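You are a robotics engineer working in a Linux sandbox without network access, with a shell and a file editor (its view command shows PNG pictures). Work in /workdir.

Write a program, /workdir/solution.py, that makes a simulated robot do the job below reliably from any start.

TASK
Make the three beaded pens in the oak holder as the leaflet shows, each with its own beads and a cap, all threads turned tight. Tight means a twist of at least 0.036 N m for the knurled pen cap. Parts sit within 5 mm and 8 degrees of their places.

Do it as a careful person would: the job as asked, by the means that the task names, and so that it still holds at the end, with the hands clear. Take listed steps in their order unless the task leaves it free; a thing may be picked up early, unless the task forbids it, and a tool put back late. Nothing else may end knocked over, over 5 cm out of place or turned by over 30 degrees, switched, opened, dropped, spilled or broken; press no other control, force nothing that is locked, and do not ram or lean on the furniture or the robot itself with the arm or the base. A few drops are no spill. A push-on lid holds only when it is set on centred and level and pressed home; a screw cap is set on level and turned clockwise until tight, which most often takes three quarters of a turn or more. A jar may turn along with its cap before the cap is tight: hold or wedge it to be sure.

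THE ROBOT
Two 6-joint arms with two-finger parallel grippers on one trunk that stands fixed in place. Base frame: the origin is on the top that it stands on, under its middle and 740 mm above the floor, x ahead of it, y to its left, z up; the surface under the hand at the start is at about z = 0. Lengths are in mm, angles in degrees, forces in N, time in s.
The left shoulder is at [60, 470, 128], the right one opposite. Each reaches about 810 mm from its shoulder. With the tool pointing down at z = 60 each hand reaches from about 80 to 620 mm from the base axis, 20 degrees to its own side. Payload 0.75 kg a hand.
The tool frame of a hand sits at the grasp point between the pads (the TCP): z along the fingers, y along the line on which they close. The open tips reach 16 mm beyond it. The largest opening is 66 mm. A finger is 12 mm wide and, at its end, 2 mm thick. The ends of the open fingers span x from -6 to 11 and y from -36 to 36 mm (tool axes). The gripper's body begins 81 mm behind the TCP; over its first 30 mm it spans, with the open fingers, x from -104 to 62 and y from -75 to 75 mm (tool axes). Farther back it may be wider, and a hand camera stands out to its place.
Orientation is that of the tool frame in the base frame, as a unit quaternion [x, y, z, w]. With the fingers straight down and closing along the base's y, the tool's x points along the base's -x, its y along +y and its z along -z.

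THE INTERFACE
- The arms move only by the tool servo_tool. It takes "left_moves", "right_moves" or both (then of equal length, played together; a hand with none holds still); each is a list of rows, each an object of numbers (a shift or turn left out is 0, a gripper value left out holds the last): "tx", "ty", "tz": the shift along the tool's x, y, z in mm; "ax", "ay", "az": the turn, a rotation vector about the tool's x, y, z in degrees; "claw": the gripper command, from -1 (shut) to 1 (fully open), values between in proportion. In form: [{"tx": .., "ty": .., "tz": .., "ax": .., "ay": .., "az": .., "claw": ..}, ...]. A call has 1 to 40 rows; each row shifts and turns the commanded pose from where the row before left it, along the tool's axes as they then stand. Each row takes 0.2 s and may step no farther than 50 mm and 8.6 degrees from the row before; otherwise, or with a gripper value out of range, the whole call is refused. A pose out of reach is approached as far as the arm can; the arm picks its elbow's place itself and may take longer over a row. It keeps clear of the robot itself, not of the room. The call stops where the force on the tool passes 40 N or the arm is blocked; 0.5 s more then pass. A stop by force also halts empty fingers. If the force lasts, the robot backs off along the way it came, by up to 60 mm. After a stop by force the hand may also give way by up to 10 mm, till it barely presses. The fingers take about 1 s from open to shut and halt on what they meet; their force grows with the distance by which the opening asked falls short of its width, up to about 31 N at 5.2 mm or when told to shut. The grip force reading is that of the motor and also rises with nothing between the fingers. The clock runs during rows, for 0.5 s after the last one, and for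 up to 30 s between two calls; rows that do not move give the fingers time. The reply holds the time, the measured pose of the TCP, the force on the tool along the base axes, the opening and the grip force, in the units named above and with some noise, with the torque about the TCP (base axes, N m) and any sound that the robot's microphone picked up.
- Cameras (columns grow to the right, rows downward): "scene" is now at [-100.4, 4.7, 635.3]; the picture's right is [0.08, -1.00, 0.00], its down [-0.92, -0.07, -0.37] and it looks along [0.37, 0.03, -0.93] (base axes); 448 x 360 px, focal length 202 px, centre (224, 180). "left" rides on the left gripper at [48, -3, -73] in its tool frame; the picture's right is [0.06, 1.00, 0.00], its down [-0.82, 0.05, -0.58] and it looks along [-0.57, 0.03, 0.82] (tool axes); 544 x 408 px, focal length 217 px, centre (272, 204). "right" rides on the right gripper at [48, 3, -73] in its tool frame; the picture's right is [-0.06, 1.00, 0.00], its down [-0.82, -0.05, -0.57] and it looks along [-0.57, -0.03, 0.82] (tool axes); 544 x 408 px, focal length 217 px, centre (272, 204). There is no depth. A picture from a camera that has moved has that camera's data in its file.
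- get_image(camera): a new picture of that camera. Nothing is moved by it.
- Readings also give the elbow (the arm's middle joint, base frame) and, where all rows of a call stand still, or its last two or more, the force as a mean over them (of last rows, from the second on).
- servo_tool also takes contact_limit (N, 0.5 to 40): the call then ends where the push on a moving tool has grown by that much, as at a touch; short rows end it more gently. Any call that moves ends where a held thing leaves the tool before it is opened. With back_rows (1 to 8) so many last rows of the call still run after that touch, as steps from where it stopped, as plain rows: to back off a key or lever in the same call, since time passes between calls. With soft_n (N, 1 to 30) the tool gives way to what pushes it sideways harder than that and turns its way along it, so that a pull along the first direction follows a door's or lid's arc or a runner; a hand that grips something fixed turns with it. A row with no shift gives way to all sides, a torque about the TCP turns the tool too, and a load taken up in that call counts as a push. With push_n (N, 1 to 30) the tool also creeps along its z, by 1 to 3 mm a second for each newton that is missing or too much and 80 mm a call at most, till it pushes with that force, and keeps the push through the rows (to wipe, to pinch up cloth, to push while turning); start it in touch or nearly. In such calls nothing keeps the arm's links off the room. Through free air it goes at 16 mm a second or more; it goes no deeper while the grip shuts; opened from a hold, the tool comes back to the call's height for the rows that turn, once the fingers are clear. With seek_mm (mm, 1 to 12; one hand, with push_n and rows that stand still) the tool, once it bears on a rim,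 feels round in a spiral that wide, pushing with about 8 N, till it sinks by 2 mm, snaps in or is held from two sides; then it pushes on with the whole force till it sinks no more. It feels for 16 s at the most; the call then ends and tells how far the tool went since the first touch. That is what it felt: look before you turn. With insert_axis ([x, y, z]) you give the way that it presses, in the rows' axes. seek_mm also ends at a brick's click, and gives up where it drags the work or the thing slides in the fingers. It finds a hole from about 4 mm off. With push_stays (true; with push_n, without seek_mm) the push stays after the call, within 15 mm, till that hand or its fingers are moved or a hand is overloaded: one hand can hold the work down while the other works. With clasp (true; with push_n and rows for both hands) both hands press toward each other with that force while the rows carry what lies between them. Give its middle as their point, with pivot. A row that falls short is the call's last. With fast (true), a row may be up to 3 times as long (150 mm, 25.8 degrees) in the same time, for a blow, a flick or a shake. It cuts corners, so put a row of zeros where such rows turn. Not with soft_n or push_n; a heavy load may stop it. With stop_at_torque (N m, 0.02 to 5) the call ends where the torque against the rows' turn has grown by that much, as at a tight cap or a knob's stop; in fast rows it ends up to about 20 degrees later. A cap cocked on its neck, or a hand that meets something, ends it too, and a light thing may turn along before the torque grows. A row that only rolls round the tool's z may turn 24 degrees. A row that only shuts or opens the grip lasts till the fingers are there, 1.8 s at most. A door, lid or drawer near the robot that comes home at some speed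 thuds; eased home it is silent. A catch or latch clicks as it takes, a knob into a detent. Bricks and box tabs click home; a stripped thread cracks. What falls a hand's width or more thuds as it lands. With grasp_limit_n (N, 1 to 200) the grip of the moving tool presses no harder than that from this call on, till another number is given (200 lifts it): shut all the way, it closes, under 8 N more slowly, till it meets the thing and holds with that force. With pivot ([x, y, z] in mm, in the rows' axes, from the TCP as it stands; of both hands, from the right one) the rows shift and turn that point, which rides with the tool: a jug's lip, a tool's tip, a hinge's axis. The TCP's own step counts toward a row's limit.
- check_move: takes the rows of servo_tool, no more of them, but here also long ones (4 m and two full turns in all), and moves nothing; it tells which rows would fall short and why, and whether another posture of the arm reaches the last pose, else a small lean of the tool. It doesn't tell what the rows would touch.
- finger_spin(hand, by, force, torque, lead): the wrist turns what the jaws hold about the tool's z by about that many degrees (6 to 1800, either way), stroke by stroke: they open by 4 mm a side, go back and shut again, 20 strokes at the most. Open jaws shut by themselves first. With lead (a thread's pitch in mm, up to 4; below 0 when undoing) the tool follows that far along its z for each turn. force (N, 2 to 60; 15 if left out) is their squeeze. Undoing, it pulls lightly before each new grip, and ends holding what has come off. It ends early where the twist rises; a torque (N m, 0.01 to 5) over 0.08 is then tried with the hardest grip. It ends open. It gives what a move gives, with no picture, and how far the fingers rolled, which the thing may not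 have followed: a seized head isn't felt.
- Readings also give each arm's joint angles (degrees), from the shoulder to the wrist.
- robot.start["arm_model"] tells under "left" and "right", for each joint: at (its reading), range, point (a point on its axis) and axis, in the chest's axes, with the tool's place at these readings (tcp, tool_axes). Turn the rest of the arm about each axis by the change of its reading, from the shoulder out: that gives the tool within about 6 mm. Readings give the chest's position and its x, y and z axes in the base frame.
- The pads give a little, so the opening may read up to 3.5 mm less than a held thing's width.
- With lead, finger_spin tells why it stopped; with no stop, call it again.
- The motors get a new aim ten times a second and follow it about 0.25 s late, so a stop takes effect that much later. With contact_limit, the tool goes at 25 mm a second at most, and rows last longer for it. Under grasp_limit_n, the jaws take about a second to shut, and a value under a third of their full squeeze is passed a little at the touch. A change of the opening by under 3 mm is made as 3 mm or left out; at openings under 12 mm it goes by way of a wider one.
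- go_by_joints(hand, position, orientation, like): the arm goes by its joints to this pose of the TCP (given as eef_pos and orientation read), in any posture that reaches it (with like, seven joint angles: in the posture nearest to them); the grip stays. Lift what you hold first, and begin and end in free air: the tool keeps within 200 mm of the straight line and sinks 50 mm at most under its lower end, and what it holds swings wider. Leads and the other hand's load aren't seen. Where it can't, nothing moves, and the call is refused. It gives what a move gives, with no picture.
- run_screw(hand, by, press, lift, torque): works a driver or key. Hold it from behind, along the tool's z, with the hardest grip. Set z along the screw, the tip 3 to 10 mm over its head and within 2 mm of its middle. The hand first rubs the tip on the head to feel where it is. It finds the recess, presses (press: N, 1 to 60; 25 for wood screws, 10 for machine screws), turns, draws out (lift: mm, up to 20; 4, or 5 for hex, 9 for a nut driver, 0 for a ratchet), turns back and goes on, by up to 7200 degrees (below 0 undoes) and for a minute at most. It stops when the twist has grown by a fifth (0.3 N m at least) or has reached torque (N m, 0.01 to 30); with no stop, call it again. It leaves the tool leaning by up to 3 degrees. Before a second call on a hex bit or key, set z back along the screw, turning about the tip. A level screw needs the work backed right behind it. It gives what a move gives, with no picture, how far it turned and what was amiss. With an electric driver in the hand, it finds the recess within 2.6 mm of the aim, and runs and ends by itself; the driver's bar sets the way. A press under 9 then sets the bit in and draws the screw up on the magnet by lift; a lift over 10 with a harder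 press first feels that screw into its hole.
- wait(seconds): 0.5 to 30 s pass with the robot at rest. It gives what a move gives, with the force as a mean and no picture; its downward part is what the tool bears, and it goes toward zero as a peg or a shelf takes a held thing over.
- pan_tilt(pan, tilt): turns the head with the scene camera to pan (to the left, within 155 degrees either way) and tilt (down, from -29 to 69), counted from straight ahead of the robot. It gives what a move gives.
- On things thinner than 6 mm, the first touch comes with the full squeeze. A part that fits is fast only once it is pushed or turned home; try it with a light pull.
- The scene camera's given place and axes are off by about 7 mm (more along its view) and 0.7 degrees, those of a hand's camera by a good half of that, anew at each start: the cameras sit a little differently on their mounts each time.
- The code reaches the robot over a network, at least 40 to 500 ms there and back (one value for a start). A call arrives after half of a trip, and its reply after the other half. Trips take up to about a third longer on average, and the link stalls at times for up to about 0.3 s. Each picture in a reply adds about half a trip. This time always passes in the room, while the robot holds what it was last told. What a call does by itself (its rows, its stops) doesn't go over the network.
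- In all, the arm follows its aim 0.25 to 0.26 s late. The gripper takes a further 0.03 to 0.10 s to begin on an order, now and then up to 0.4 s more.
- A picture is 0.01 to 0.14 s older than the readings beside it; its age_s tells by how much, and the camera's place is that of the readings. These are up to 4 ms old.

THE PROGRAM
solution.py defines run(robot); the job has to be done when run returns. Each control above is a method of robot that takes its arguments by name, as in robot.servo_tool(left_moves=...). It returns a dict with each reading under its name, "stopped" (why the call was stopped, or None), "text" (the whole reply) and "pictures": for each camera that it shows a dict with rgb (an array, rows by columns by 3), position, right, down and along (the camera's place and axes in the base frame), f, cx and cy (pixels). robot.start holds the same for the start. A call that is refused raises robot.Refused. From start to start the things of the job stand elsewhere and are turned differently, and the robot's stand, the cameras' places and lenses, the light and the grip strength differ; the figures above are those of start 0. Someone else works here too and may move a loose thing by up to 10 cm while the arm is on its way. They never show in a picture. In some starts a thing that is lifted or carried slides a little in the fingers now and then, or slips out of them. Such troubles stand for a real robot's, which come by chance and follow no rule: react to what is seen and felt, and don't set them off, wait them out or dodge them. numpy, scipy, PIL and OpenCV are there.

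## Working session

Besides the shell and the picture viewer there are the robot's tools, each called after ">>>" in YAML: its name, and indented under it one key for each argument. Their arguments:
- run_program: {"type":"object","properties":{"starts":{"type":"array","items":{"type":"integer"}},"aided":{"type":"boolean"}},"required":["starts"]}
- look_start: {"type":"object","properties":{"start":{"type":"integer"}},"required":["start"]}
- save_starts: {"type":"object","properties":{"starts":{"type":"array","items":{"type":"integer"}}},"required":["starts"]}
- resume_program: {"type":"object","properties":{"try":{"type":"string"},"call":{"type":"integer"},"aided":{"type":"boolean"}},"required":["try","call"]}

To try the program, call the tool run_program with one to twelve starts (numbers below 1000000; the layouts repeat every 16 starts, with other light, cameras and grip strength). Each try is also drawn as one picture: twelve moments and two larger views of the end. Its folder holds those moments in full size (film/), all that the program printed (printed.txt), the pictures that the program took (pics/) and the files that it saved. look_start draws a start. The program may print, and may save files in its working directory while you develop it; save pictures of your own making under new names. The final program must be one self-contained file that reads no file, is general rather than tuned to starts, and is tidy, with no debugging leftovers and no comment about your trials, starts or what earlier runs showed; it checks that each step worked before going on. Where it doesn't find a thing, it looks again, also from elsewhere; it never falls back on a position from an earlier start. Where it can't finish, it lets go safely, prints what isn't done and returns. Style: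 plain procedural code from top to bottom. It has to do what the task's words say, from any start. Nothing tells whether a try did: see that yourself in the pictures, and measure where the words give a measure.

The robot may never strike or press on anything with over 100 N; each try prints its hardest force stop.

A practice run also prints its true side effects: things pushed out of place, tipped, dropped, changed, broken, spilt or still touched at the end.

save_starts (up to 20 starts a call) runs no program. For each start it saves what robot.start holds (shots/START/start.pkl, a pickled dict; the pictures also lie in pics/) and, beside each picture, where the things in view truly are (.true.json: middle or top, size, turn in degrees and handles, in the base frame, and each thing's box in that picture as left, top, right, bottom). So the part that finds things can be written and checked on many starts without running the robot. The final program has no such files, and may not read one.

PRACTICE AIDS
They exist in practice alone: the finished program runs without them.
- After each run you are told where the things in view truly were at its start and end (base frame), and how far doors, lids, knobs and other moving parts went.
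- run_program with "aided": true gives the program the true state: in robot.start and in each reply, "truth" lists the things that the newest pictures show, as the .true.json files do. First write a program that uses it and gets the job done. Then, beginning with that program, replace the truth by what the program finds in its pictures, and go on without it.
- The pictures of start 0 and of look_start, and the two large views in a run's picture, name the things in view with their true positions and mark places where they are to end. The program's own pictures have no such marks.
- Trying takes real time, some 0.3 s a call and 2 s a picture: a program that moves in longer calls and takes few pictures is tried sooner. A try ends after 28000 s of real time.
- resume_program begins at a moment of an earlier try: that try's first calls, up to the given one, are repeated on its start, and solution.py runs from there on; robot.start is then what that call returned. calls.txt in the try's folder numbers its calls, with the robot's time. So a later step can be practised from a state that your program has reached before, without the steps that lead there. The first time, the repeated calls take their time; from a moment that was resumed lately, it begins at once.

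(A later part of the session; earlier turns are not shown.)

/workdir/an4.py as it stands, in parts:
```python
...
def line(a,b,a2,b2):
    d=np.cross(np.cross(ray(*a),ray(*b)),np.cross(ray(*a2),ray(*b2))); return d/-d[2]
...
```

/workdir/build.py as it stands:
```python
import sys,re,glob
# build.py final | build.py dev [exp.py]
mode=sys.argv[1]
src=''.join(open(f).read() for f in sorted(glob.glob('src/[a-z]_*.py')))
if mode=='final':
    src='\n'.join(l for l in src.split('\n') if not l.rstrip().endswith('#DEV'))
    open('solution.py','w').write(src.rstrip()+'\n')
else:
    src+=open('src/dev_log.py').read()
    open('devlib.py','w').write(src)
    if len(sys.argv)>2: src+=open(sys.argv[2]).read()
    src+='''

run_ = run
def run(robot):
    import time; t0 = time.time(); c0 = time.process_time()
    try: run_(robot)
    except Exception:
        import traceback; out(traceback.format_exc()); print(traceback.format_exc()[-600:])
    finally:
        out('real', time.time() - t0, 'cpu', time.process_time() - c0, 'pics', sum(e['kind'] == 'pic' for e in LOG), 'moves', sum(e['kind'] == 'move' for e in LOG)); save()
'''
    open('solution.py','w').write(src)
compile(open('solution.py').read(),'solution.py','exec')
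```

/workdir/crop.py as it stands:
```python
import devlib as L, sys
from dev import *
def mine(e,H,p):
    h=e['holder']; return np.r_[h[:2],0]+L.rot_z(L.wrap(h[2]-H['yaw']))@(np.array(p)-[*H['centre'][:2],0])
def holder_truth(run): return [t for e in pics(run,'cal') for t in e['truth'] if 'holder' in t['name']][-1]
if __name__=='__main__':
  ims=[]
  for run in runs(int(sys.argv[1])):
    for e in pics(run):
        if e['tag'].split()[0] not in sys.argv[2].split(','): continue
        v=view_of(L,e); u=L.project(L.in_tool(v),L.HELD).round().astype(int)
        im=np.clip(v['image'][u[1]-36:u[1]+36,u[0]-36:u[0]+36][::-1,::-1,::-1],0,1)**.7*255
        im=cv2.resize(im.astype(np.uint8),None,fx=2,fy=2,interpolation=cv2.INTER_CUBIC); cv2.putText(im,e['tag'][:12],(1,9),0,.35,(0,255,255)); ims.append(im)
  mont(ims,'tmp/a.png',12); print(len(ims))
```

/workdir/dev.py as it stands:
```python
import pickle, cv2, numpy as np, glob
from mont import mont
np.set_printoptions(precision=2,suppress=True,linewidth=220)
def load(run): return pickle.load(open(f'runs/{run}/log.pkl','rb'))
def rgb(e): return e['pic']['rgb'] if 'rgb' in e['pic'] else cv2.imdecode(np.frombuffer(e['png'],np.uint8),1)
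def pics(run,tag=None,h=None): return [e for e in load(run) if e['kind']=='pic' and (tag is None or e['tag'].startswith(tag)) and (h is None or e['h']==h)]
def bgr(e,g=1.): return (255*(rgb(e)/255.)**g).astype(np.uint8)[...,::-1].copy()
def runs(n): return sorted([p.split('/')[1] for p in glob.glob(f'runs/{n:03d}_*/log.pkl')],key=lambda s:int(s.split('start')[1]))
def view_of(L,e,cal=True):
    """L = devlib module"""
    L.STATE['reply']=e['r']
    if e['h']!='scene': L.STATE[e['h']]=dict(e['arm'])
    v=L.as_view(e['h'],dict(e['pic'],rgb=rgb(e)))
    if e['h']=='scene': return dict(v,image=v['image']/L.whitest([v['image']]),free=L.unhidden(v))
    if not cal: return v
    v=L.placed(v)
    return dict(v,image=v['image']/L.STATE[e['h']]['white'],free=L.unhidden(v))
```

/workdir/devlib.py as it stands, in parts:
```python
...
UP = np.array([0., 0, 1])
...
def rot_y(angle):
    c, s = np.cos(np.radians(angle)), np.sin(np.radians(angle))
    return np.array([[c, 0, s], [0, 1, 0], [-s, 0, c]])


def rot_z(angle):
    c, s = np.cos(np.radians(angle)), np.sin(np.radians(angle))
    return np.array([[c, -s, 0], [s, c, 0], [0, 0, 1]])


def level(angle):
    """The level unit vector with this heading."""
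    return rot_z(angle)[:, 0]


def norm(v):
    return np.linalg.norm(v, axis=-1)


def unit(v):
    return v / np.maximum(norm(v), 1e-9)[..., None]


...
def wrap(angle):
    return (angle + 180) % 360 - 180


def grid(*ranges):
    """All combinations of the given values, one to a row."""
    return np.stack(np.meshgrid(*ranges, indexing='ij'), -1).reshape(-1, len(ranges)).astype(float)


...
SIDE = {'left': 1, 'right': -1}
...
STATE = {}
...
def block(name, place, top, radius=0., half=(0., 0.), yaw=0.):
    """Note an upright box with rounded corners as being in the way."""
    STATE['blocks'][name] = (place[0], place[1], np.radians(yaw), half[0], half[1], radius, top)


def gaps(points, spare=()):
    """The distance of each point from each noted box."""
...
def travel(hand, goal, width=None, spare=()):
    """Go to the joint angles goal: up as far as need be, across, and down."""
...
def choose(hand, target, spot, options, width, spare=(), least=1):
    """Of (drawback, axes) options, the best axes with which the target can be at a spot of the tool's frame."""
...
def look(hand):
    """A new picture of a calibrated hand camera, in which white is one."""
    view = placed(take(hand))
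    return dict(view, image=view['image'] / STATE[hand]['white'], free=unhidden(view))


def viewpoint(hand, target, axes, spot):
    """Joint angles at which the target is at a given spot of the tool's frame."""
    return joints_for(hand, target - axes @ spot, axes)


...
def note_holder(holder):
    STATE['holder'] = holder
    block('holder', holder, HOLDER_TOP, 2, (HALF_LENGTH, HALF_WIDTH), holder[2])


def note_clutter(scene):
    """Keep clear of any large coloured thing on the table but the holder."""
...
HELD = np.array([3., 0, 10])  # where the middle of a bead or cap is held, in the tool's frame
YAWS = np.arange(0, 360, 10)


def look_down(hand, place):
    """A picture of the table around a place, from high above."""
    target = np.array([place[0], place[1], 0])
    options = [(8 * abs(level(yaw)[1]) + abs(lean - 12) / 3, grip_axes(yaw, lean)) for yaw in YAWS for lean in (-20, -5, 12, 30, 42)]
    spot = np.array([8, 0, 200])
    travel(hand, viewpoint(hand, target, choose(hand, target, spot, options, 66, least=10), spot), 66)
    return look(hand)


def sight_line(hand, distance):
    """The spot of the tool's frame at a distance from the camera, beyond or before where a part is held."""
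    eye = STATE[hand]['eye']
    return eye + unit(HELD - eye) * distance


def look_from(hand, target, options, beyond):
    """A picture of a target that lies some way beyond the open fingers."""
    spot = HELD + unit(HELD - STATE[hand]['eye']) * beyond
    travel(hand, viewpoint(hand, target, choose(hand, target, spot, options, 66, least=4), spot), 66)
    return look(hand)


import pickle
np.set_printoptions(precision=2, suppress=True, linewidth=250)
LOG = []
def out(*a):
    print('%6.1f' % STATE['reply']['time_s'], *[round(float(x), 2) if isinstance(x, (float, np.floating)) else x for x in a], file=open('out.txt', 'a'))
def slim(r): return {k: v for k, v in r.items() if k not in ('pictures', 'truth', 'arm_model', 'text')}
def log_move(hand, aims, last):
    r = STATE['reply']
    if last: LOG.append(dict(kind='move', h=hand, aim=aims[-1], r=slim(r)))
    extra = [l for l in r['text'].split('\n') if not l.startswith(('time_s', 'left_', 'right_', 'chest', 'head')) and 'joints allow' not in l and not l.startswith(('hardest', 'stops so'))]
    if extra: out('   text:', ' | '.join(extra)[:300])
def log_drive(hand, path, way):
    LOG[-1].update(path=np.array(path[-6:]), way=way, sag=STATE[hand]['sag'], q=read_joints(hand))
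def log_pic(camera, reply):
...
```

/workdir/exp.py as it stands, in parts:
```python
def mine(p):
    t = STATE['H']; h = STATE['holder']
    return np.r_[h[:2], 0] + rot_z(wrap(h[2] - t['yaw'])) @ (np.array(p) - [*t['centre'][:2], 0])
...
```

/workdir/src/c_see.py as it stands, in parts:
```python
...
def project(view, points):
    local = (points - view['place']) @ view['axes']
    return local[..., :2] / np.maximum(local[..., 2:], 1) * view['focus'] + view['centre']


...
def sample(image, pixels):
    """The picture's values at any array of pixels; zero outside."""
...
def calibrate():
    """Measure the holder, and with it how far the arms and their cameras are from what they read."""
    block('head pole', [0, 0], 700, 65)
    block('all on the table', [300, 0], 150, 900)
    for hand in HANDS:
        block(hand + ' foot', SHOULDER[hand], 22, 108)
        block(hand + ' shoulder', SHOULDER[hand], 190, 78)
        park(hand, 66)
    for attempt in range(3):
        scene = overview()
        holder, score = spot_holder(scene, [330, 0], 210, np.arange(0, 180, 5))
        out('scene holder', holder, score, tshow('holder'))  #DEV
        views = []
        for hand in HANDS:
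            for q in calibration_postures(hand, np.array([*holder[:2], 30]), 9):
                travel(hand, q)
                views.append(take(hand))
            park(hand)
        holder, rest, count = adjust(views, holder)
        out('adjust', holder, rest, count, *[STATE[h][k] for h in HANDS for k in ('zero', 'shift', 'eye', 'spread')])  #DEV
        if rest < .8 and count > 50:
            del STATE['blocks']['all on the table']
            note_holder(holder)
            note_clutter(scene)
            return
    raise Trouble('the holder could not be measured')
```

View /workdir/tmp/m.png

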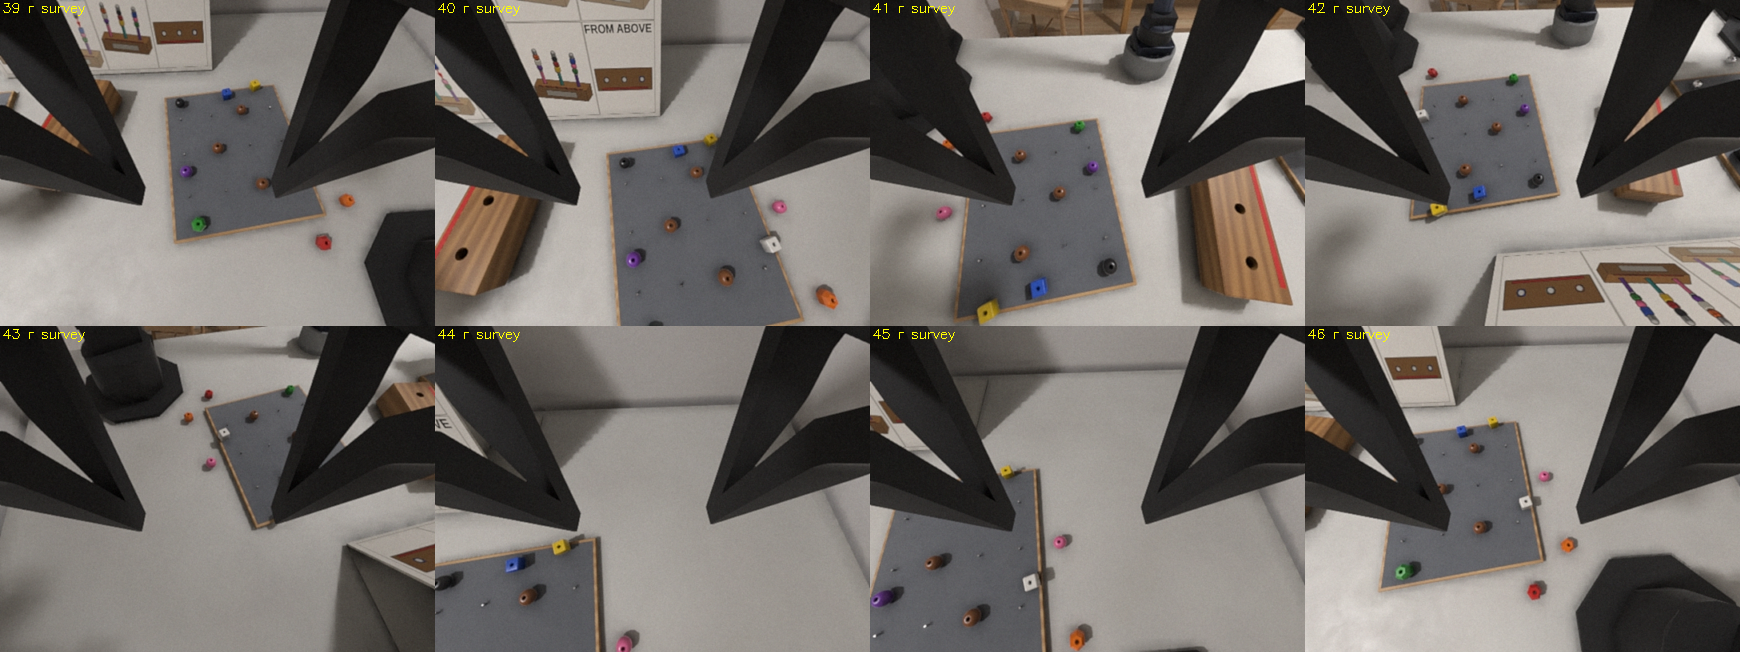

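```bash
cd /workdir; sed -i "s/SHOULDER\[hand\], 190, 78)/SHOULDER[hand], 190, 102)/; /' foot', SHOULDER/d" src/c_see.py; cat >> src/d_parts.py <<'E'
def changes(image, blur):
    """How fast the colours change from pixel to pixel, as a tensor: xx, xy and yy."""
    soft = cv2.GaussianBlur(np.log(image + .12), (0, 0), blur)
    dx, dy = (cv2.Sobel(soft, cv2.CV_32F, *order) / 8 for order in ((1, 0), (0, 1)))
    return np.dstack([(dx * dx).mean(2), (dx * dy).mean(2), (dy * dy).mean(2)])


def edge_strength(tensor, normal):
    """By how much the colours change faster along a normal than across it."""
    x, y = normal[..., 0], normal[..., 1]
    along = tensor[..., 0] * x * x + 2 * tensor[..., 1] * x * y + tensor[..., 2] * y * y
    across = tensor[..., 0] + tensor[..., 2] - along
    return np.maximum(np.sqrt(np.abs(along)) - np.sqrt(np.abs(across)) / 2, 0)


def blobs(view):
    """Things of a bead's size on the table: place, how clear their outline is all round, and colour."""
    scale, reach = 1.25, min(.9 * view['place'][2], 240)
    steps = np.arange(-reach, reach, scale)
    ground = grid(view['place'][0] + steps, view['place'][1] + steps, [12]).reshape(len(steps), len(steps), 3)
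    pixels = project(view, ground)
    flat, free = sample(view['image'], pixels), sample(view['free'], pixels)
    tensor, sides = changes(flat, .7), []
    for angle in np.arange(16) * 22.5:
        normal = level(angle)[:2].astype(np.float32)
        strength = edge_strength(tensor, normal)
        shifts = [np.c_[np.eye(2), -normal * radius / scale] for radius in (6.8, 8, 9.2, 10.5)]
        sides.append(np.max([cv2.warpAffine(strength, shift, free.shape) for shift in shifts], 0))
    ring = np.sort(sides, 0)[:8].mean(0)
    usable = (cv2.erode(free, np.ones((15, 15))) > .99) & (norm(ground - view['place'])[...] < 1.4 * view['place'][2])
    rows, columns = np.nonzero((ring == cv2.dilate(ring, np.ones((17, 17)))) & (ring > .012) & usable)
    around = grid(np.arange(-4, 5), np.arange(-4, 5)).astype(int)
    around = around[(norm(around) > 2.2) & (norm(around) < 4.3)]
    return [(ground[r, c], ring[r, c], np.median(flat[r + around[:, 0], c + around[:, 1]], 0)) for r, c in zip(rows, columns)]


E
python build.py dev exp.py; cat > t4.py <<'E'
import devlib as L, time
from dev import *
from crop import mine, holder_truth
rows=[]; t0=time.time(); n=0
for run in runs(20)+runs(21):
    H=holder_truth(run)
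    for i,e in enumerate(pics(run,'survey')):
        v=view_of(L,e); n+=1
        T=[(t['name'],mine(e,H,t['centre'])) for t in e['truth'] if t['name'].endswith(('bead','cap'))]
        for p,s,c in L.blobs(v):
            d=[(L.norm(p[:2]-q[:2]),nm) for nm,q in T]; d,nm=min(d) if d else (99,'')
            rows.append((run,e['h'],i,nm.split()[0] if d<14 else 'none',d,p,s,c))
print((time.time()-t0)/n)
pickle.dump(rows,open('tmp/blobs.pkl','wb'))
E
python t4.py; cat > t5.py <<'E'
from dev import *
import colorsys
rows=pickle.load(open('tmp/blobs.pkl','rb'))
for k in sorted({r[3] for r in rows}):
    R=[r for r in rows if r[3]==k]; C=np.array([r[7] for r in R]); hsv=cv2.cvtColor(C[None].astype(np.float32),cv2.COLOR_RGB2HSV)[0]; hsv[:,0]=(hsv[:,0]+60)%360-60
    pc=lambda a,d=2:np.percentile(a,[0,5,50,95,100]).round(d)
    print(k.ljust(8),len(R),'s',pc([r[6]*100 for r in R],1),'h',pc(hsv[:,0],0),'sat',pc(hsv[:,1]),'v',pc(hsv[:,2]))
R=[r for r in rows if r[3]=='none' and r[5][0]<545 and r[6]>.03]
for r in sorted(R,key=lambda r:-r[6])[:28:2]: print(r[0],r[1],r[2],r[5].round(),round(r[6]*100,1),r[7])
print(len(R))
E
python t5.py
```

```text
Traceback (most recent call last):
  File "/workdir/t4.py", line 10, in <module>
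    for p,s,c in L.blobs(v):
                 ~~~~~~~^^^
  File "/workdir/devlib.py", line 701, in blobs
    return [(ground[r, c], ring[r, c], np.median(flat[r + around[:, 0], c + around[:, 1]], 0)) for r, c in zip(rows, columns)]
                                                 ~~~~^^^^^^^^^^^^^^^^^^^^^^^^^^^^^^^^^^^^
IndexError: index 384 is out of bounds for axis 1 with size 384
Traceback (most recent call last):
  File "/workdir/t5.py", line 3, in <module>
    rows=pickle.load(open('tmp/blobs.pkl','rb'))
                     ~~~~^^^^^^^^^^^^^^^^^^^^^^
FileNotFoundError: [Errno 2] No such file or directory: 'tmp/blobs.pkl'
```

```bash
cd /workdir; sed -i "s/usable = (cv2.erode(free, np.ones((15, 15))) > .99) \& (norm(ground - view\['place'\])\[...\]/usable = (ndimage.minimum_filter(free, 15, mode='constant') > .99) \& (norm(ground - view['place'])/" src/d_parts.py; python build.py dev exp.py; python t4.py && python t5.py
```

```text
0.0918830083617082
black    38 s [ 7.5  8.4 11.4 21.7 22.7] h [-38.  35. 256. 283. 294.] sat [0.01 0.03 0.05 0.09 0.11] v [0.14 0.15 0.19 0.23 0.24]
blue     47 s [ 4.   6.2  8.9 12.8 13.4] h [200. 223. 225. 236. 243.] sat [0.04 0.15 0.69 0.75 0.76] v [0.19 0.21 0.81 0.93 1.05]
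brown    63 s [ 5.9  6.2  7.7  9.5 10.1] h [-30. -13.  22. 282. 294.] sat [0.   0.02 0.31 0.57 0.59] v [0.18 0.19 0.29 0.57 0.64]
green    25 s [ 6.6  7.3 12.8 14.8 15.2] h [113. 119. 121. 126. 135.] sat [0.17 0.23 0.52 0.55 0.63] v [0.24 0.37 0.6  0.72 0.88]
knurled  87 s [ 2.9  3.2  6.4 16.8 25.9] h [-59. -25. 220. 286. 299.] sat [0.   0.01 0.02 0.13 0.19] v [0.22 0.29 0.63 0.75 0.8 ]
none     2951 s [ 1.2  1.3  2.3  8.8 47.7] h [-58.   2.  35. 251. 298.] sat [0.   0.02 0.19 0.66 0.93] v [0.05 0.17 0.46 0.95 1.3 ]
orange   23 s [ 8.6 10.3 12.1 13.6 14.5] h [18. 20. 23. 25. 26.] sat [0.7  0.71 0.77 0.83 0.84] v [0.65 0.66 0.92 1.05 1.05]
pink     36 s [ 5.1  5.3  8.7 12.5 14.4] h [-57. -32. -27. 267. 275.] sat [0.06 0.08 0.47 0.5  0.5 ] v [0.21 0.23 0.89 1.08 1.12]
purple   39 s [ 4.7  5.9  8.2 12.5 13.7] h [243. 254. 270. 275. 297.] sat [0.1  0.12 0.5  0.62 0.63] v [0.2  0.21 0.49 0.75 0.77]
red      26 s [ 7.1 10.6 13.7 17.  18. ] h [-0. -0.  1.  1.  1.] sat [0.67 0.69 0.72 0.78 0.78] v [0.68 0.73 0.81 0.85 0.91]
white    49 s [ 1.3  4.7 10.1 18.7 19.6] h [-56.  10. 116. 258. 287.] sat [0.   0.   0.01 0.08 0.12] v [0.21 0.24 0.99 1.12 1.19]
yellow   33 s [ 6.2  6.6 10.7 15.  16.1] h [44. 46. 49. 50. 59.] sat [0.29 0.6  0.79 0.84 0.85] v [0.18 0.41 0.98 1.13 1.16]
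021_start15 right 10 [335.  65.  12.] 47.7 [0.07 0.03 0.01]
021_start5 right 10 [323.   7.  12.] 45.3 [0.07 0.03 0.01]
021_start6 right 10 [368.  13.  12.] 44.5 [0.05 0.02 0.  ]
021_start6 right 10 [336. -46.  12.] 44.3 [0.07 0.02 0.01]
021_start15 right 10 [402.  53.  12.] 41.8 [0.11 0.05 0.01]
021_start15 right 11 [459.  43.  12.] 40.0 [0.14 0.07 0.02]
021_start1 right 9 [320. -14.  12.] 39.7 [0.07 0.03 0.01]
020_start12 right 9 [331.  74.  12.] 38.9 [0.11 0.05 0.02]
021_start13 right 11 [419.  51.  12.] 36.3 [0.14 0.08 0.03]
021_start7 right 11 [298. -54.  12.] 35.3 [0.13 0.07 0.02]
021_start7 right 9 [260. -78.  12.] 34.8 [0.11 0.05 0.01]
021_start13 right 10 [429.  49.  12.] 32.3 [0.12 0.06 0.02]
021_start13 left 3 [421.   6.  12.] 24.7 [0.07 0.03 0.01]
020_start8 left 3 [320.  36.  12.] 24.2 [0.19 0.11 0.04]
885
```

```bash
cd /workdir; python - <<'E'
s=open('src/d_parts.py').read()
a=s.index('def sight_line'); b=s.index('def changes')
s=s[:a]+s[b:s.index('def blobs')]
s=s.replace("YAWS = np.arange(0, 360, 10)\n",'''YAWS = np.arange(0, 360, 10)
HUES = dict(purple=271, pink=331, red=1, orange=23, brown=22, yellow=49, green=121, blue=226, teal=172)
SHAPES = dict(purple='round', pink='round', black='round', brown='round', white='cube', yellow='cube', blue='cube',
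              orange='faceted', red='faceted', green='faceted', cap='cap')
FIELD = grid(np.arange(-20, 560, 1.25), np.arange(-600, 600, 1.25), [12]).reshape(464, 960, 3)


def rings(profile, count, turned=0):
    """Corners of a body with count sides, from the (radius, height) pairs of its profile."""
    return np.array([radius * level(turned + angle) + height * UP
                     for radius, height in profile for angle in np.arange(count) * 360 / count])


CORNERS = dict(round=rings([(np.sqrt(81 - z * z), z) for z in (-8, -6, -3, 0, 3, 6, 8)], 20),
               cube=np.concatenate([grid(*np.roll([[-8, 8], [-7, 7], [-7, 7]], k, 0)) for k in range(3)]),
               faceted=rings([(6.5, -8), (10, -3.7), (10, 3.7), (6.5, 8)], 6, 30),
               cap=rings([(7, -8), (7, 2), (6.2, 4), (4.7, 6), (2, 7.7)], 20))
LYING = rot_y(90)
RESTING = dict(round=[np.eye(3)],
               cube=[rot_z(yaw) for yaw in range(0, 90, 9)],
               faceted=[rot_z(yaw) for yaw in range(0, 60, 10)] + [rot_z(yaw) @ LYING for yaw in range(0, 180, 10)],
               cap=[np.eye(3)] + [rot_z(yaw) @ LYING for yaw in range(0, 360, 12)])


def ramp(values, low, high):
    return np.clip((values - low) / (high - low), 0, 1)


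def likeness(colours, kind):
    """How well colours fit a kind of part, from zero to one."""
    flat = cv2.cvtColor(colours.reshape(-1, 1, 3).astype(np.float32), cv2.COLOR_RGB2HSV)
    hue, saturation, value = np.moveaxis(flat.reshape(colours.shape), -1, 0)
    if kind not in HUES:
        bright = dict(white=ramp(value, .3, .5), cap=ramp(value, .12, .3), black=ramp(value, .36, .24))[kind]
        return bright * ramp(saturation * value, .2, .1)
    strong = dict(orange=ramp(saturation, .6, .7), brown=ramp(saturation, .7, .62) * ramp(value, .75, .62)).get(kind, 1)
    return ramp(np.abs(wrap(hue - HUES[kind])), 24 if kind in ('green', 'blue', 'purple', 'teal') else 15, 7) * ramp(saturation, .22, .36) * strong
''')
s+='''def disc(inner, outer):
    """A kernel that takes the mean over a ring of the table's map."""
    radius = norm(grid(np.arange(-14, 15), np.arange(-14, 15))).reshape(29, 29) * 1.25
    kernel = ((radius >= inner) & (radius <= outer)).astype(np.float32)
    return kernel / kernel.sum()


def chart(view):
    """Enter into the table's maps how much each place looks like each kind of part."""
    seen = norm(FIELD - view['place']) < 1.45 * view['place'][2]
    area = ndimage.find_objects(seen.astype(int))[0]
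    pixels = project(view, FIELD[area])
    flat, free = sample(view['image'], pixels), sample(view['free'], pixels)
    tensor, sides = changes(flat, .7), []
    for angle in np.arange(16) * 22.5:
        normal = level(angle)[:2].astype(np.float32)
        strength = edge_strength(tensor, normal)
        shifts = [np.c_[np.eye(2), -normal * radius / 1.25] for radius in (6.8, 8, 9.2, 10.5)]
        sides.append(np.max([cv2.warpAffine(strength, shift, free.shape[::-1]) for shift in shifts], 0))
    outlined = np.sort(sides, 0)[:8].mean(0)
    weight = (ndimage.minimum_filter(free, 17, mode='constant') > .99) * seen[area]
    STATE['seen'][area] += weight
    for kind in SHAPES:
        like = likeness(flat, kind)
        score = cv2.filter2D(like, -1, disc(2.5, 6.5))
        if kind in HUES:
            score = score - 2 * cv2.filter2D(like, -1, disc(14, 17))
        else:
            score = score ** 3 * np.sqrt(outlined / .1).clip(0, 1.3)
        STATE['maps'][kind][area] += cv2.dilate(score.clip(0), np.ones((3, 3))) * weight


def forget():
    STATE.update(seen=np.zeros(FIELD.shape[:2], np.float32), maps={kind: np.zeros(FIELD.shape[:2], np.float32) for kind in SHAPES})


def candidates(kind, least):
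    """(score, place) of what looks like a kind of part on the table's maps, the likeliest first."""
    scores = cv2.GaussianBlur(STATE['maps'][kind] / (STATE['seen'] + .25), (0, 0), 1.5)
    peaks = (scores == cv2.dilate(scores, np.ones((17, 17)))) & (scores > least)
    if not peaks.any():
        return []
    free = gaps(FIELD[peaks], ['left shoulder', 'right shoulder']).min(1) > -2
    return sorted(zip(scores[peaks][free], FIELD[peaks][free]), key=lambda peak: -peak[0])


def silhouette(view, corners, centre):
    """Pixels round a convex body, counted from that of its centre, and the outward normals there."""
    hull = cv2.convexHull((project(view, centre + corners) - project(view, centre)).astype(np.float32))[:, 0]
    sides = np.roll(hull, -1, 0) - hull
    ends = np.cumsum(norm(sides))
    marks = (np.arange(36) + .5) / 36 * ends[-1]
    k = np.searchsorted(ends, marks)
    return hull[k] + sides[k] * (1 - (ends[k] - marks) / norm(sides[k]))[:, None], unit(sides[k, ::-1] * [1, -1])


def fit_part(views, kind, near, span, heights, turns=None):
    """The pose near a place in which a part's outline and colour fit the pictures best."""
    layers = [np.dstack([changes(view['image'], .9), view['free']]) for view in views]
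    likes = [likeness(view['image'], kind) for view in views]
    corners = CORNERS[SHAPES[kind]]

    def best_of(centres, turns):
        fits = []
        for axes in turns:
            clear, colour, shown = np.zeros((3, len(centres)))
            for view, layer, like in zip(views, layers, likes):
                rim, normals = silhouette(view, corners @ axes.T, centres.mean(0))
                middles = project(view, centres)[:, None]
                values = sample(layer, middles + rim)
                clear += (np.sqrt(edge_strength(values, normals).clip(0, .16) / .1) * values[..., 3]).sum(1)
                shown += values[..., 3].sum(1)
                colour += sample(like, middles + .7 * rim[::2]).mean(1) / len(views)
            clear /= np.maximum(shown, 20 * len(views))
            k = np.argmax(clear + colour)
            fits.append(dict(kind=kind, centre=centres[k], axes=axes, clear=clear[k], colour=colour[k]))
        return max(fits, key=lambda fit: fit['clear'] + fit['colour'])

    steps = np.arange(-span, span + .1, 1)
    part = best_of(grid(near[0] + steps, near[1] + steps, heights), turns or RESTING[SHAPES[kind]])
    for step in (.5, .2, .1):
        steps = np.arange(-2, 3) * step
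        part = best_of(part['centre'] + grid(steps, steps, 2 * steps if len(heights) > 1 else [0]),
                       [rot_z(6 * yaw) @ part['axes'] for yaw in (steps if part['axes'] is not RESTING['round'][0] else [0])])
    return part


def find_hole(views, centre, ends):
    """Of the directions in which a bead's hole may end, the one at which a dark spot shows best, and its contrast."""
    across = unit(np.cross(ends, [.8, .6, .013]))
    ring = np.stack([across * c + np.cross(ends, across) * s for c, s, _ in map(level, range(0, 360, 45))], 1)
    total, weights = np.zeros((2, len(ends)))
    for view in views:
        value, toward = view['image'].max(2), unit(view['place'] - centre)
        facing = ends @ toward
        outer = ends * np.sign(facing)[:, None]
        inside = sample(value, project(view, centre + 7.3 * outer[:, None] + 1.1 * ring)).mean(1)
        around = np.percentile(sample(value, project(view, centre + 7.6 * outer[:, None] + 3.9 * ring)), 25, axis=1)
        weight = ramp(np.abs(facing), .35, .7)
        total, weights = total + weight * (around - inside) / (around + .04), weights + weight
    contrast = total / np.maximum(weights, .7)
    return ends[contrast.argmax()], contrast.max()


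'''
s=s.replace("[rot_z(6 * yaw) @ part['axes'] for yaw in (steps if part['axes'] is not RESTING['round'][0] else [0])])","[rot_z(6 * yaw) @ part['axes'] for yaw in steps])")
s=s.replace('''    travel(hand, viewpoint(hand, target, choose(hand, target, spot, options, 66, least=10), spot), 66)
    return look(hand)''','''    travel(hand, viewpoint(hand, target, choose(hand, target, spot, options, 66, least=10), spot), 66)
    return look(hand)''')
open('src/d_parts.py','w').write(s)
E
python build.py dev exp.py; cat > t4.py <<'E'
import devlib as L, time
from dev import *
from crop import mine, holder_truth
t0=time.time(); n=0
for run in runs(20)+runs(21):
  H=holder_truth(run); line=run[4:]
  for h in L.HANDS:
    L.forget(); T={}; L.STATE['blocks']={}
    for i,e in enumerate(pics(run,'survey',h)):
        v=view_of(L,e); n+=1; L.chart(v)
        T.update({(t['name'],tuple(t['centre'])):mine(e,H,t['centre']) for t in e['truth']})
    L.note_holder(e['holder']); L.note_clutter(view_of(L,pics(run,h='scene')[0]))
    for (nm,_),p in T.items():
        if nm.endswith('blank'): L.block(nm,p,46,5,(30,15),90)
    for kind in (['cap'] if h=='left' else [k for k in L.SHAPES if k not in ('cap','brown')]):
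        C=[c for c in L.candidates(kind,.05) if c[1][1]*L.SIDE[h]>0]; P=[p for (nm,_),p in T.items() if (nm.endswith('cap') if kind=='cap' else nm.startswith(kind) and nm.endswith('bead'))]
        d=np.array([min(L.norm(c[1][:2]-p[:2]) for p in P) for c in C]); S=np.array([c[0] for c in C])
        line+=' %s %s/%.2f'%(kind[:3],','.join('%.2f'%s for s in S[d<12]),max([0,*S[d>=12]]))
  print(line.replace('0.','.'))
print((time.time()-t0)/n)
E
python t4.py
```

```text
start8 cap .67,.66,.56/.54 pur .91/.00 pin .87/.00 bla .70/.40 whi .74/.35 yel .77/.00 blu .92/.00 ora .82/.05 red .88/.00 gre .91/.00
start12 cap .63,.63,.60/.46 pur .91/.00 pin .90/.00 bla .62/.34 whi .67/.34 yel .74/.00 blu .80/.00 ora .85/.00 red .91/.12 gre .83/.00
start1 cap .65,.56,.53/.49 pur .88/.15 pin .87/.13 bla .83/.39 whi .59/.42 yel .66/.00 blu .68/.36 ora .85/.00 red .84/.12 gre .88/.15
start3 cap .69,.63,.58/.44 pur .92/.12 pin .92/.20 bla .78/.34 whi .80/.40 yel .72/.00 blu .80/.32 ora .85/.00 red .88/.18 gre .90/.21
start5 cap .69,.57,.45/.34 pur .92/.00 pin .89/.00 bla .72/.37 whi .73/.37 yel .85/.00 blu .82/.00 ora .88/.06 red .89/.00 gre .88/.00
start6 cap .63,.52,.51/.37 pur .93/.00 pin .94/.00 bla .68/.38 whi .86/.39 yel .88/.22 blu .91/.00 ora .87/.00 red .92/.23 gre .92/.00
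start7 cap .59,.53,.43/.44 pur .92/.00 pin .86/.00 bla .72/.31 whi .78/.37 yel .88/.00 blu .70/.00 ora .84/.22 red .93/.28 gre .86/.00
start13 cap .70,.67,.64/.45 pur .87/.00 pin .93/.00 bla .70/.37 whi .64/.29 yel .90/.00 blu .76/.00 ora .88/.06 red .90/.00 gre .92/.00
start15 cap .61,.58,.48/.40 pur .89/.00 pin .84/.00 bla .93/.37 whi .65/.37 yel .66/.00 blu .78/.00 ora .75/.00 red .88/.00 gre .92/.00
0.3688578284378593
```

```bash
cd /workdir && ls && wc -l src/*.py && cat src/a_arm.py
```

```text
an1.py
an2.py
an3.py
an4.py
an5.py
an6.py
build.py
crop.py
dev.py
devlib.py
exp.py
exp_head.py
kin.py
lib0.py
lib1.py
mock.py
mont.py
pics
runs
shots
solution.py
src
start0
t1.py
t2.py
t3.py
t4.py
t5.py
tab.py
tmp
v.py
vis0.py
  226 src/a_arm.py
   78 src/b_room.py
  334 src/c_see.py
  171 src/d_parts.py
   33 src/dev_log.py
  842 total
import cv2
import numpy as np
from scipy import ndimage
from scipy.optimize import least_squares
from scipy.spatial.transform import Rotation

# ---------------------------------------------------------------- geometry

UP = np.array([0., 0, 1])


class Trouble(Exception):
    """A step did not work."""


def turn(vector):
    return Rotation.from_rotvec(vector, degrees=True).as_matrix()


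def turn_of(matrix):
    return Rotation.from_matrix(matrix).as_rotvec(degrees=True)


def rot_y(angle):
    c, s = np.cos(np.radians(angle)), np.sin(np.radians(angle))
    return np.array([[c, 0, s], [0, 1, 0], [-s, 0, c]])


def rot_z(angle):
    c, s = np.cos(np.radians(angle)), np.sin(np.radians(angle))
    return np.array([[c, -s, 0], [s, c, 0], [0, 0, 1]])


def level(angle):
    """The level unit vector with this heading."""
    return rot_z(angle)[:, 0]


def norm(v):
    return np.linalg.norm(v, axis=-1)


def unit(v):
    return v / np.maximum(norm(v), 1e-9)[..., None]


def heading(v):
    return np.degrees(np.arctan2(v[1], v[0]))


def wrap(angle):
    return (angle + 180) % 360 - 180


def grid(*ranges):
    """All combinations of the given values, one to a row."""
    return np.stack(np.meshgrid(*ranges, indexing='ij'), -1).reshape(-1, len(ranges)).astype(float)


def grip_axes(yaw, lean=0.):
    """Fingers down, the camera's side towards the heading yaw, and the tips leaning that way."""
    return rot_z(yaw) @ rot_y(-lean) @ np.diag([1., -1, -1])


# ---------------------------------------------------------------- the arms

HANDS = ('left', 'right')
SIDE = {'left': 1, 'right': -1}
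SHOULDER = {hand: np.array([60., 470 * SIDE[hand], 128]) for hand in HANDS}
LOWEST = np.array([-150., -95, 24, -160, 15, -166])
HIGHEST = np.array([150., 75, 165, 160, 120, 166])
FRICTION = np.array([.26, .57, .42, .15, .16, .3])  # degrees by which a moving joint trails its aim
STATE = {}


def outward(hand, place):
    return heading(place[:2] - SHOULDER[hand][:2])


def forward(hand, q):
    """Pose of the tool at the joint angles q."""
    s = -SIDE[hand]
    axes = rot_z(s * q[0]) @ rot_y(q[1])
    place = SHOULDER[hand] + axes @ [60, 0, 300]
    axes = axes @ rot_y(q[2])
    place = place + axes[:, 2] * 300
    axes = axes @ rot_z(s * q[3]) @ rot_y(q[4]) @ rot_z(s * q[5])
    return place + axes[:, 2] * 200, axes


def inverse(hand, place, axes):
    """Joint angles for a pose of the tool; beyond reach, those of the stretched arm."""
    s = -SIDE[hand]
    wrist = place - axes[:, 2] * 200 - SHOULDER[hand]
    span, upper, bend = norm(wrist), np.hypot(60, 300), heading([300, 60])
    elbow = np.degrees(np.arccos(np.clip((span ** 2 - upper ** 2 - 300 ** 2) / (600 * upper), -1, 1)))
    lift = np.degrees(np.arccos(np.clip((span ** 2 + upper ** 2 - 300 ** 2) / (2 * upper * span), -1, 1)))
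    q1, q2 = heading([wrist[2], norm(wrist[:2])]) - lift - bend, elbow + bend
    m = (rot_z(heading(wrist)) @ rot_y(q1 + q2)).T @ axes
    q3, q4, q5 = heading(m[:, 2]), np.degrees(np.arccos(np.clip(m[2, 2], -1, 1))), heading([-m[2, 0], m[2, 1]])
    return np.array([s * heading(wrist), q1, q2, s * q3, q4, s * q5])


def joints_for(hand, place, axes):
    """The joint readings at which the tool truly has this pose."""
    return inverse(hand, place - STATE[hand]['shift'], axes) - STATE[hand]['zero']


def true_pose(hand, q):
    place, axes = forward(hand, q + STATE[hand]['zero'])
    return place + STATE[hand]['shift'], axes


def leeway(q):
    """Degrees left to the nearest joint limit, or until the elbow stands out too far to the side."""
    elbow = -306 * np.sin(np.radians(q[1] + 11)) * np.sin(np.radians(q[0]))
    return min((q - LOWEST).min(), (HIGHEST - q).min(), (55 - elbow) / 5)


def read_pose(hand):
    reply = STATE['reply']
    return np.array(reply[hand + '_eef_pos'], float), Rotation.from_quat(reply[hand + '_orientation']).as_matrix()


def read_joints(hand):
    return inverse(hand, *read_pose(hand))


def pose(hand):
    return true_pose(hand, read_joints(hand))


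def opening(hand):
    return STATE['reply'][hand + '_opening']


def follow(hand, aims, width=None, **options):
    """Send the arm's aim along a list of joint angles."""
    arm, rows = STATE[hand], []
    place, axes = forward(hand, arm['aim'])
    for q in aims:
        next_place, next_axes = forward(hand, q)
        shift, swing = next_place - place, turn_of(axes.T @ next_axes)
        parts = int(max(norm(shift) / 48, abs(swing[2]) / 23 if norm(shift) + norm(swing[:2]) < 1e-6 else norm(swing) / 8.4)) + 1
        for _ in range(parts):
            step = np.r_[axes.T @ shift, swing] / parts
            rows.append(dict(zip(('tx', 'ty', 'tz', 'ax', 'ay', 'az'), map(float, step.round(6)))))
            axes = axes @ turn(swing / parts)
        place = next_place
    if width is not None:
        rows[0]['claw'] = float(np.clip(width / 33 - 1, -1, 1))
    for first in range(0, len(rows), 40):
        STATE['reply'] = STATE['robot'].servo_tool(**{hand + '_moves': rows[first:first + 40]}, **options)
        log_move(hand, aims, first + 40 >= len(rows))  #DEV
        if STATE['reply']['stopped']:
            arm['aim'] = read_joints(hand)
            raise Trouble('the %s arm was stopped: %s' % (hand, STATE['reply']['stopped']))
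    arm['aim'] = aims[-1]


def sag(hand, q):
    """By how much the aim has to lead the joints to carry the arm's weight."""
    return STATE[hand]['sag'] - [0, np.sin(np.radians(q[1] + 11)), 0, 0, 0, 0]


def drive(hand, path, width=None):
    """Move the joints along a path. The aim leads them by what weight and friction take."""
    aims, way, last = [], np.zeros(6), read_joints(hand)
    for q in path:
        way, last = np.clip(way + (q - last) / .2, -1, 1), q
        aims.append(q + sag(hand, q) + FRICTION * way)
    follow(hand, aims, width)
    log_drive(hand, path, way)  #DEV


def set_jaws(hand, width):
    """Open or shut the fingers with the arm at rest."""
    drive(hand, [read_joints(hand)] * 3, width)


def straight(hand, start, end, step):
    """Joint angles along the straight way of the tool between two sets of joint angles."""
    (p0, r0), (p1, r1) = forward(hand, start), forward(hand, end)
    swing = turn_of(r0.T @ r1)
    count = int(max(norm(p1 - p0) / step, norm(swing) / 7)) + 1
    return [inverse(hand, p0 + (p1 - p0) * t, r0 @ turn(swing * t)) for t in np.arange(1, count + 1) / count]


def by_joints(hand, start, end):
    """Joint angles along the way on which all joints turn evenly, with a soft start and end."""
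    poses = [forward(hand, start + (end - start) * t) for t in np.linspace(0, 1, 9)]
    pace = max(max(norm(b[0] - a[0]) / 28, norm(turn_of(a[1].T @ b[1])) / 5.6) for a, b in zip(poses, poses[1:]))
    t = np.linspace(0, 1, int(8 * pace) + 3)[1:]
    return [start + (end - start) * s for s in t - np.sin(2 * np.pi * t) / (5 * np.pi)]


def upward(hand, q, height):
    """Joint angles from q up to a height: straight, or where the joints don't allow that, by one joint alone."""
    path = [q]
    for _ in range(25):
        place, axes = true_pose(hand, path[-1])
        rise = min(20, height - place[2])
        if rise < 1:
            break
        turned = np.degrees(rise / max(norm(place[:2] - SHOULDER[hand][:2]), 300)) * np.eye(6)
        options = [joints_for(hand, place + rise * UP, axes), path[-1] - turned[1], path[-1] - 2 * turned[2]]
        options = [q for q in options if leeway(q) > min(0, leeway(path[-1])) - .01 and np.abs(q - path[-1]).max() < 15]
        path += options[:1]
    return path


def begin(robot):
    """Start from a known aim of both arms, with nothing measured yet."""
    STATE.update(robot=robot, reply=robot.start, blocks={}, back=470.)
    for hand in HANDS:
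        place, axes = read_pose(hand)
        given = robot.start['pictures'][hand]['position']
        STATE[hand] = dict(zero=np.zeros(6), shift=np.zeros(3), sag=np.array([0, -.2, -.4, 0, -.2, 0]),
                           eye=MOUNT[hand][0], eye_axes=MOUNT[hand][1], load=np.zeros((0, 3)),
                           eye_shift=given - place - axes @ MOUNT[hand][0], aim=inverse(hand, place + 20 * UP, axes))
    for hand in HANDS:
        place, axes = forward(hand, STATE[hand]['aim'])
        STATE['reply'] = robot.go_by_joints(hand=hand, position=place.tolist(),
                                            orientation=Rotation.from_matrix(axes).as_quat().tolist())
```

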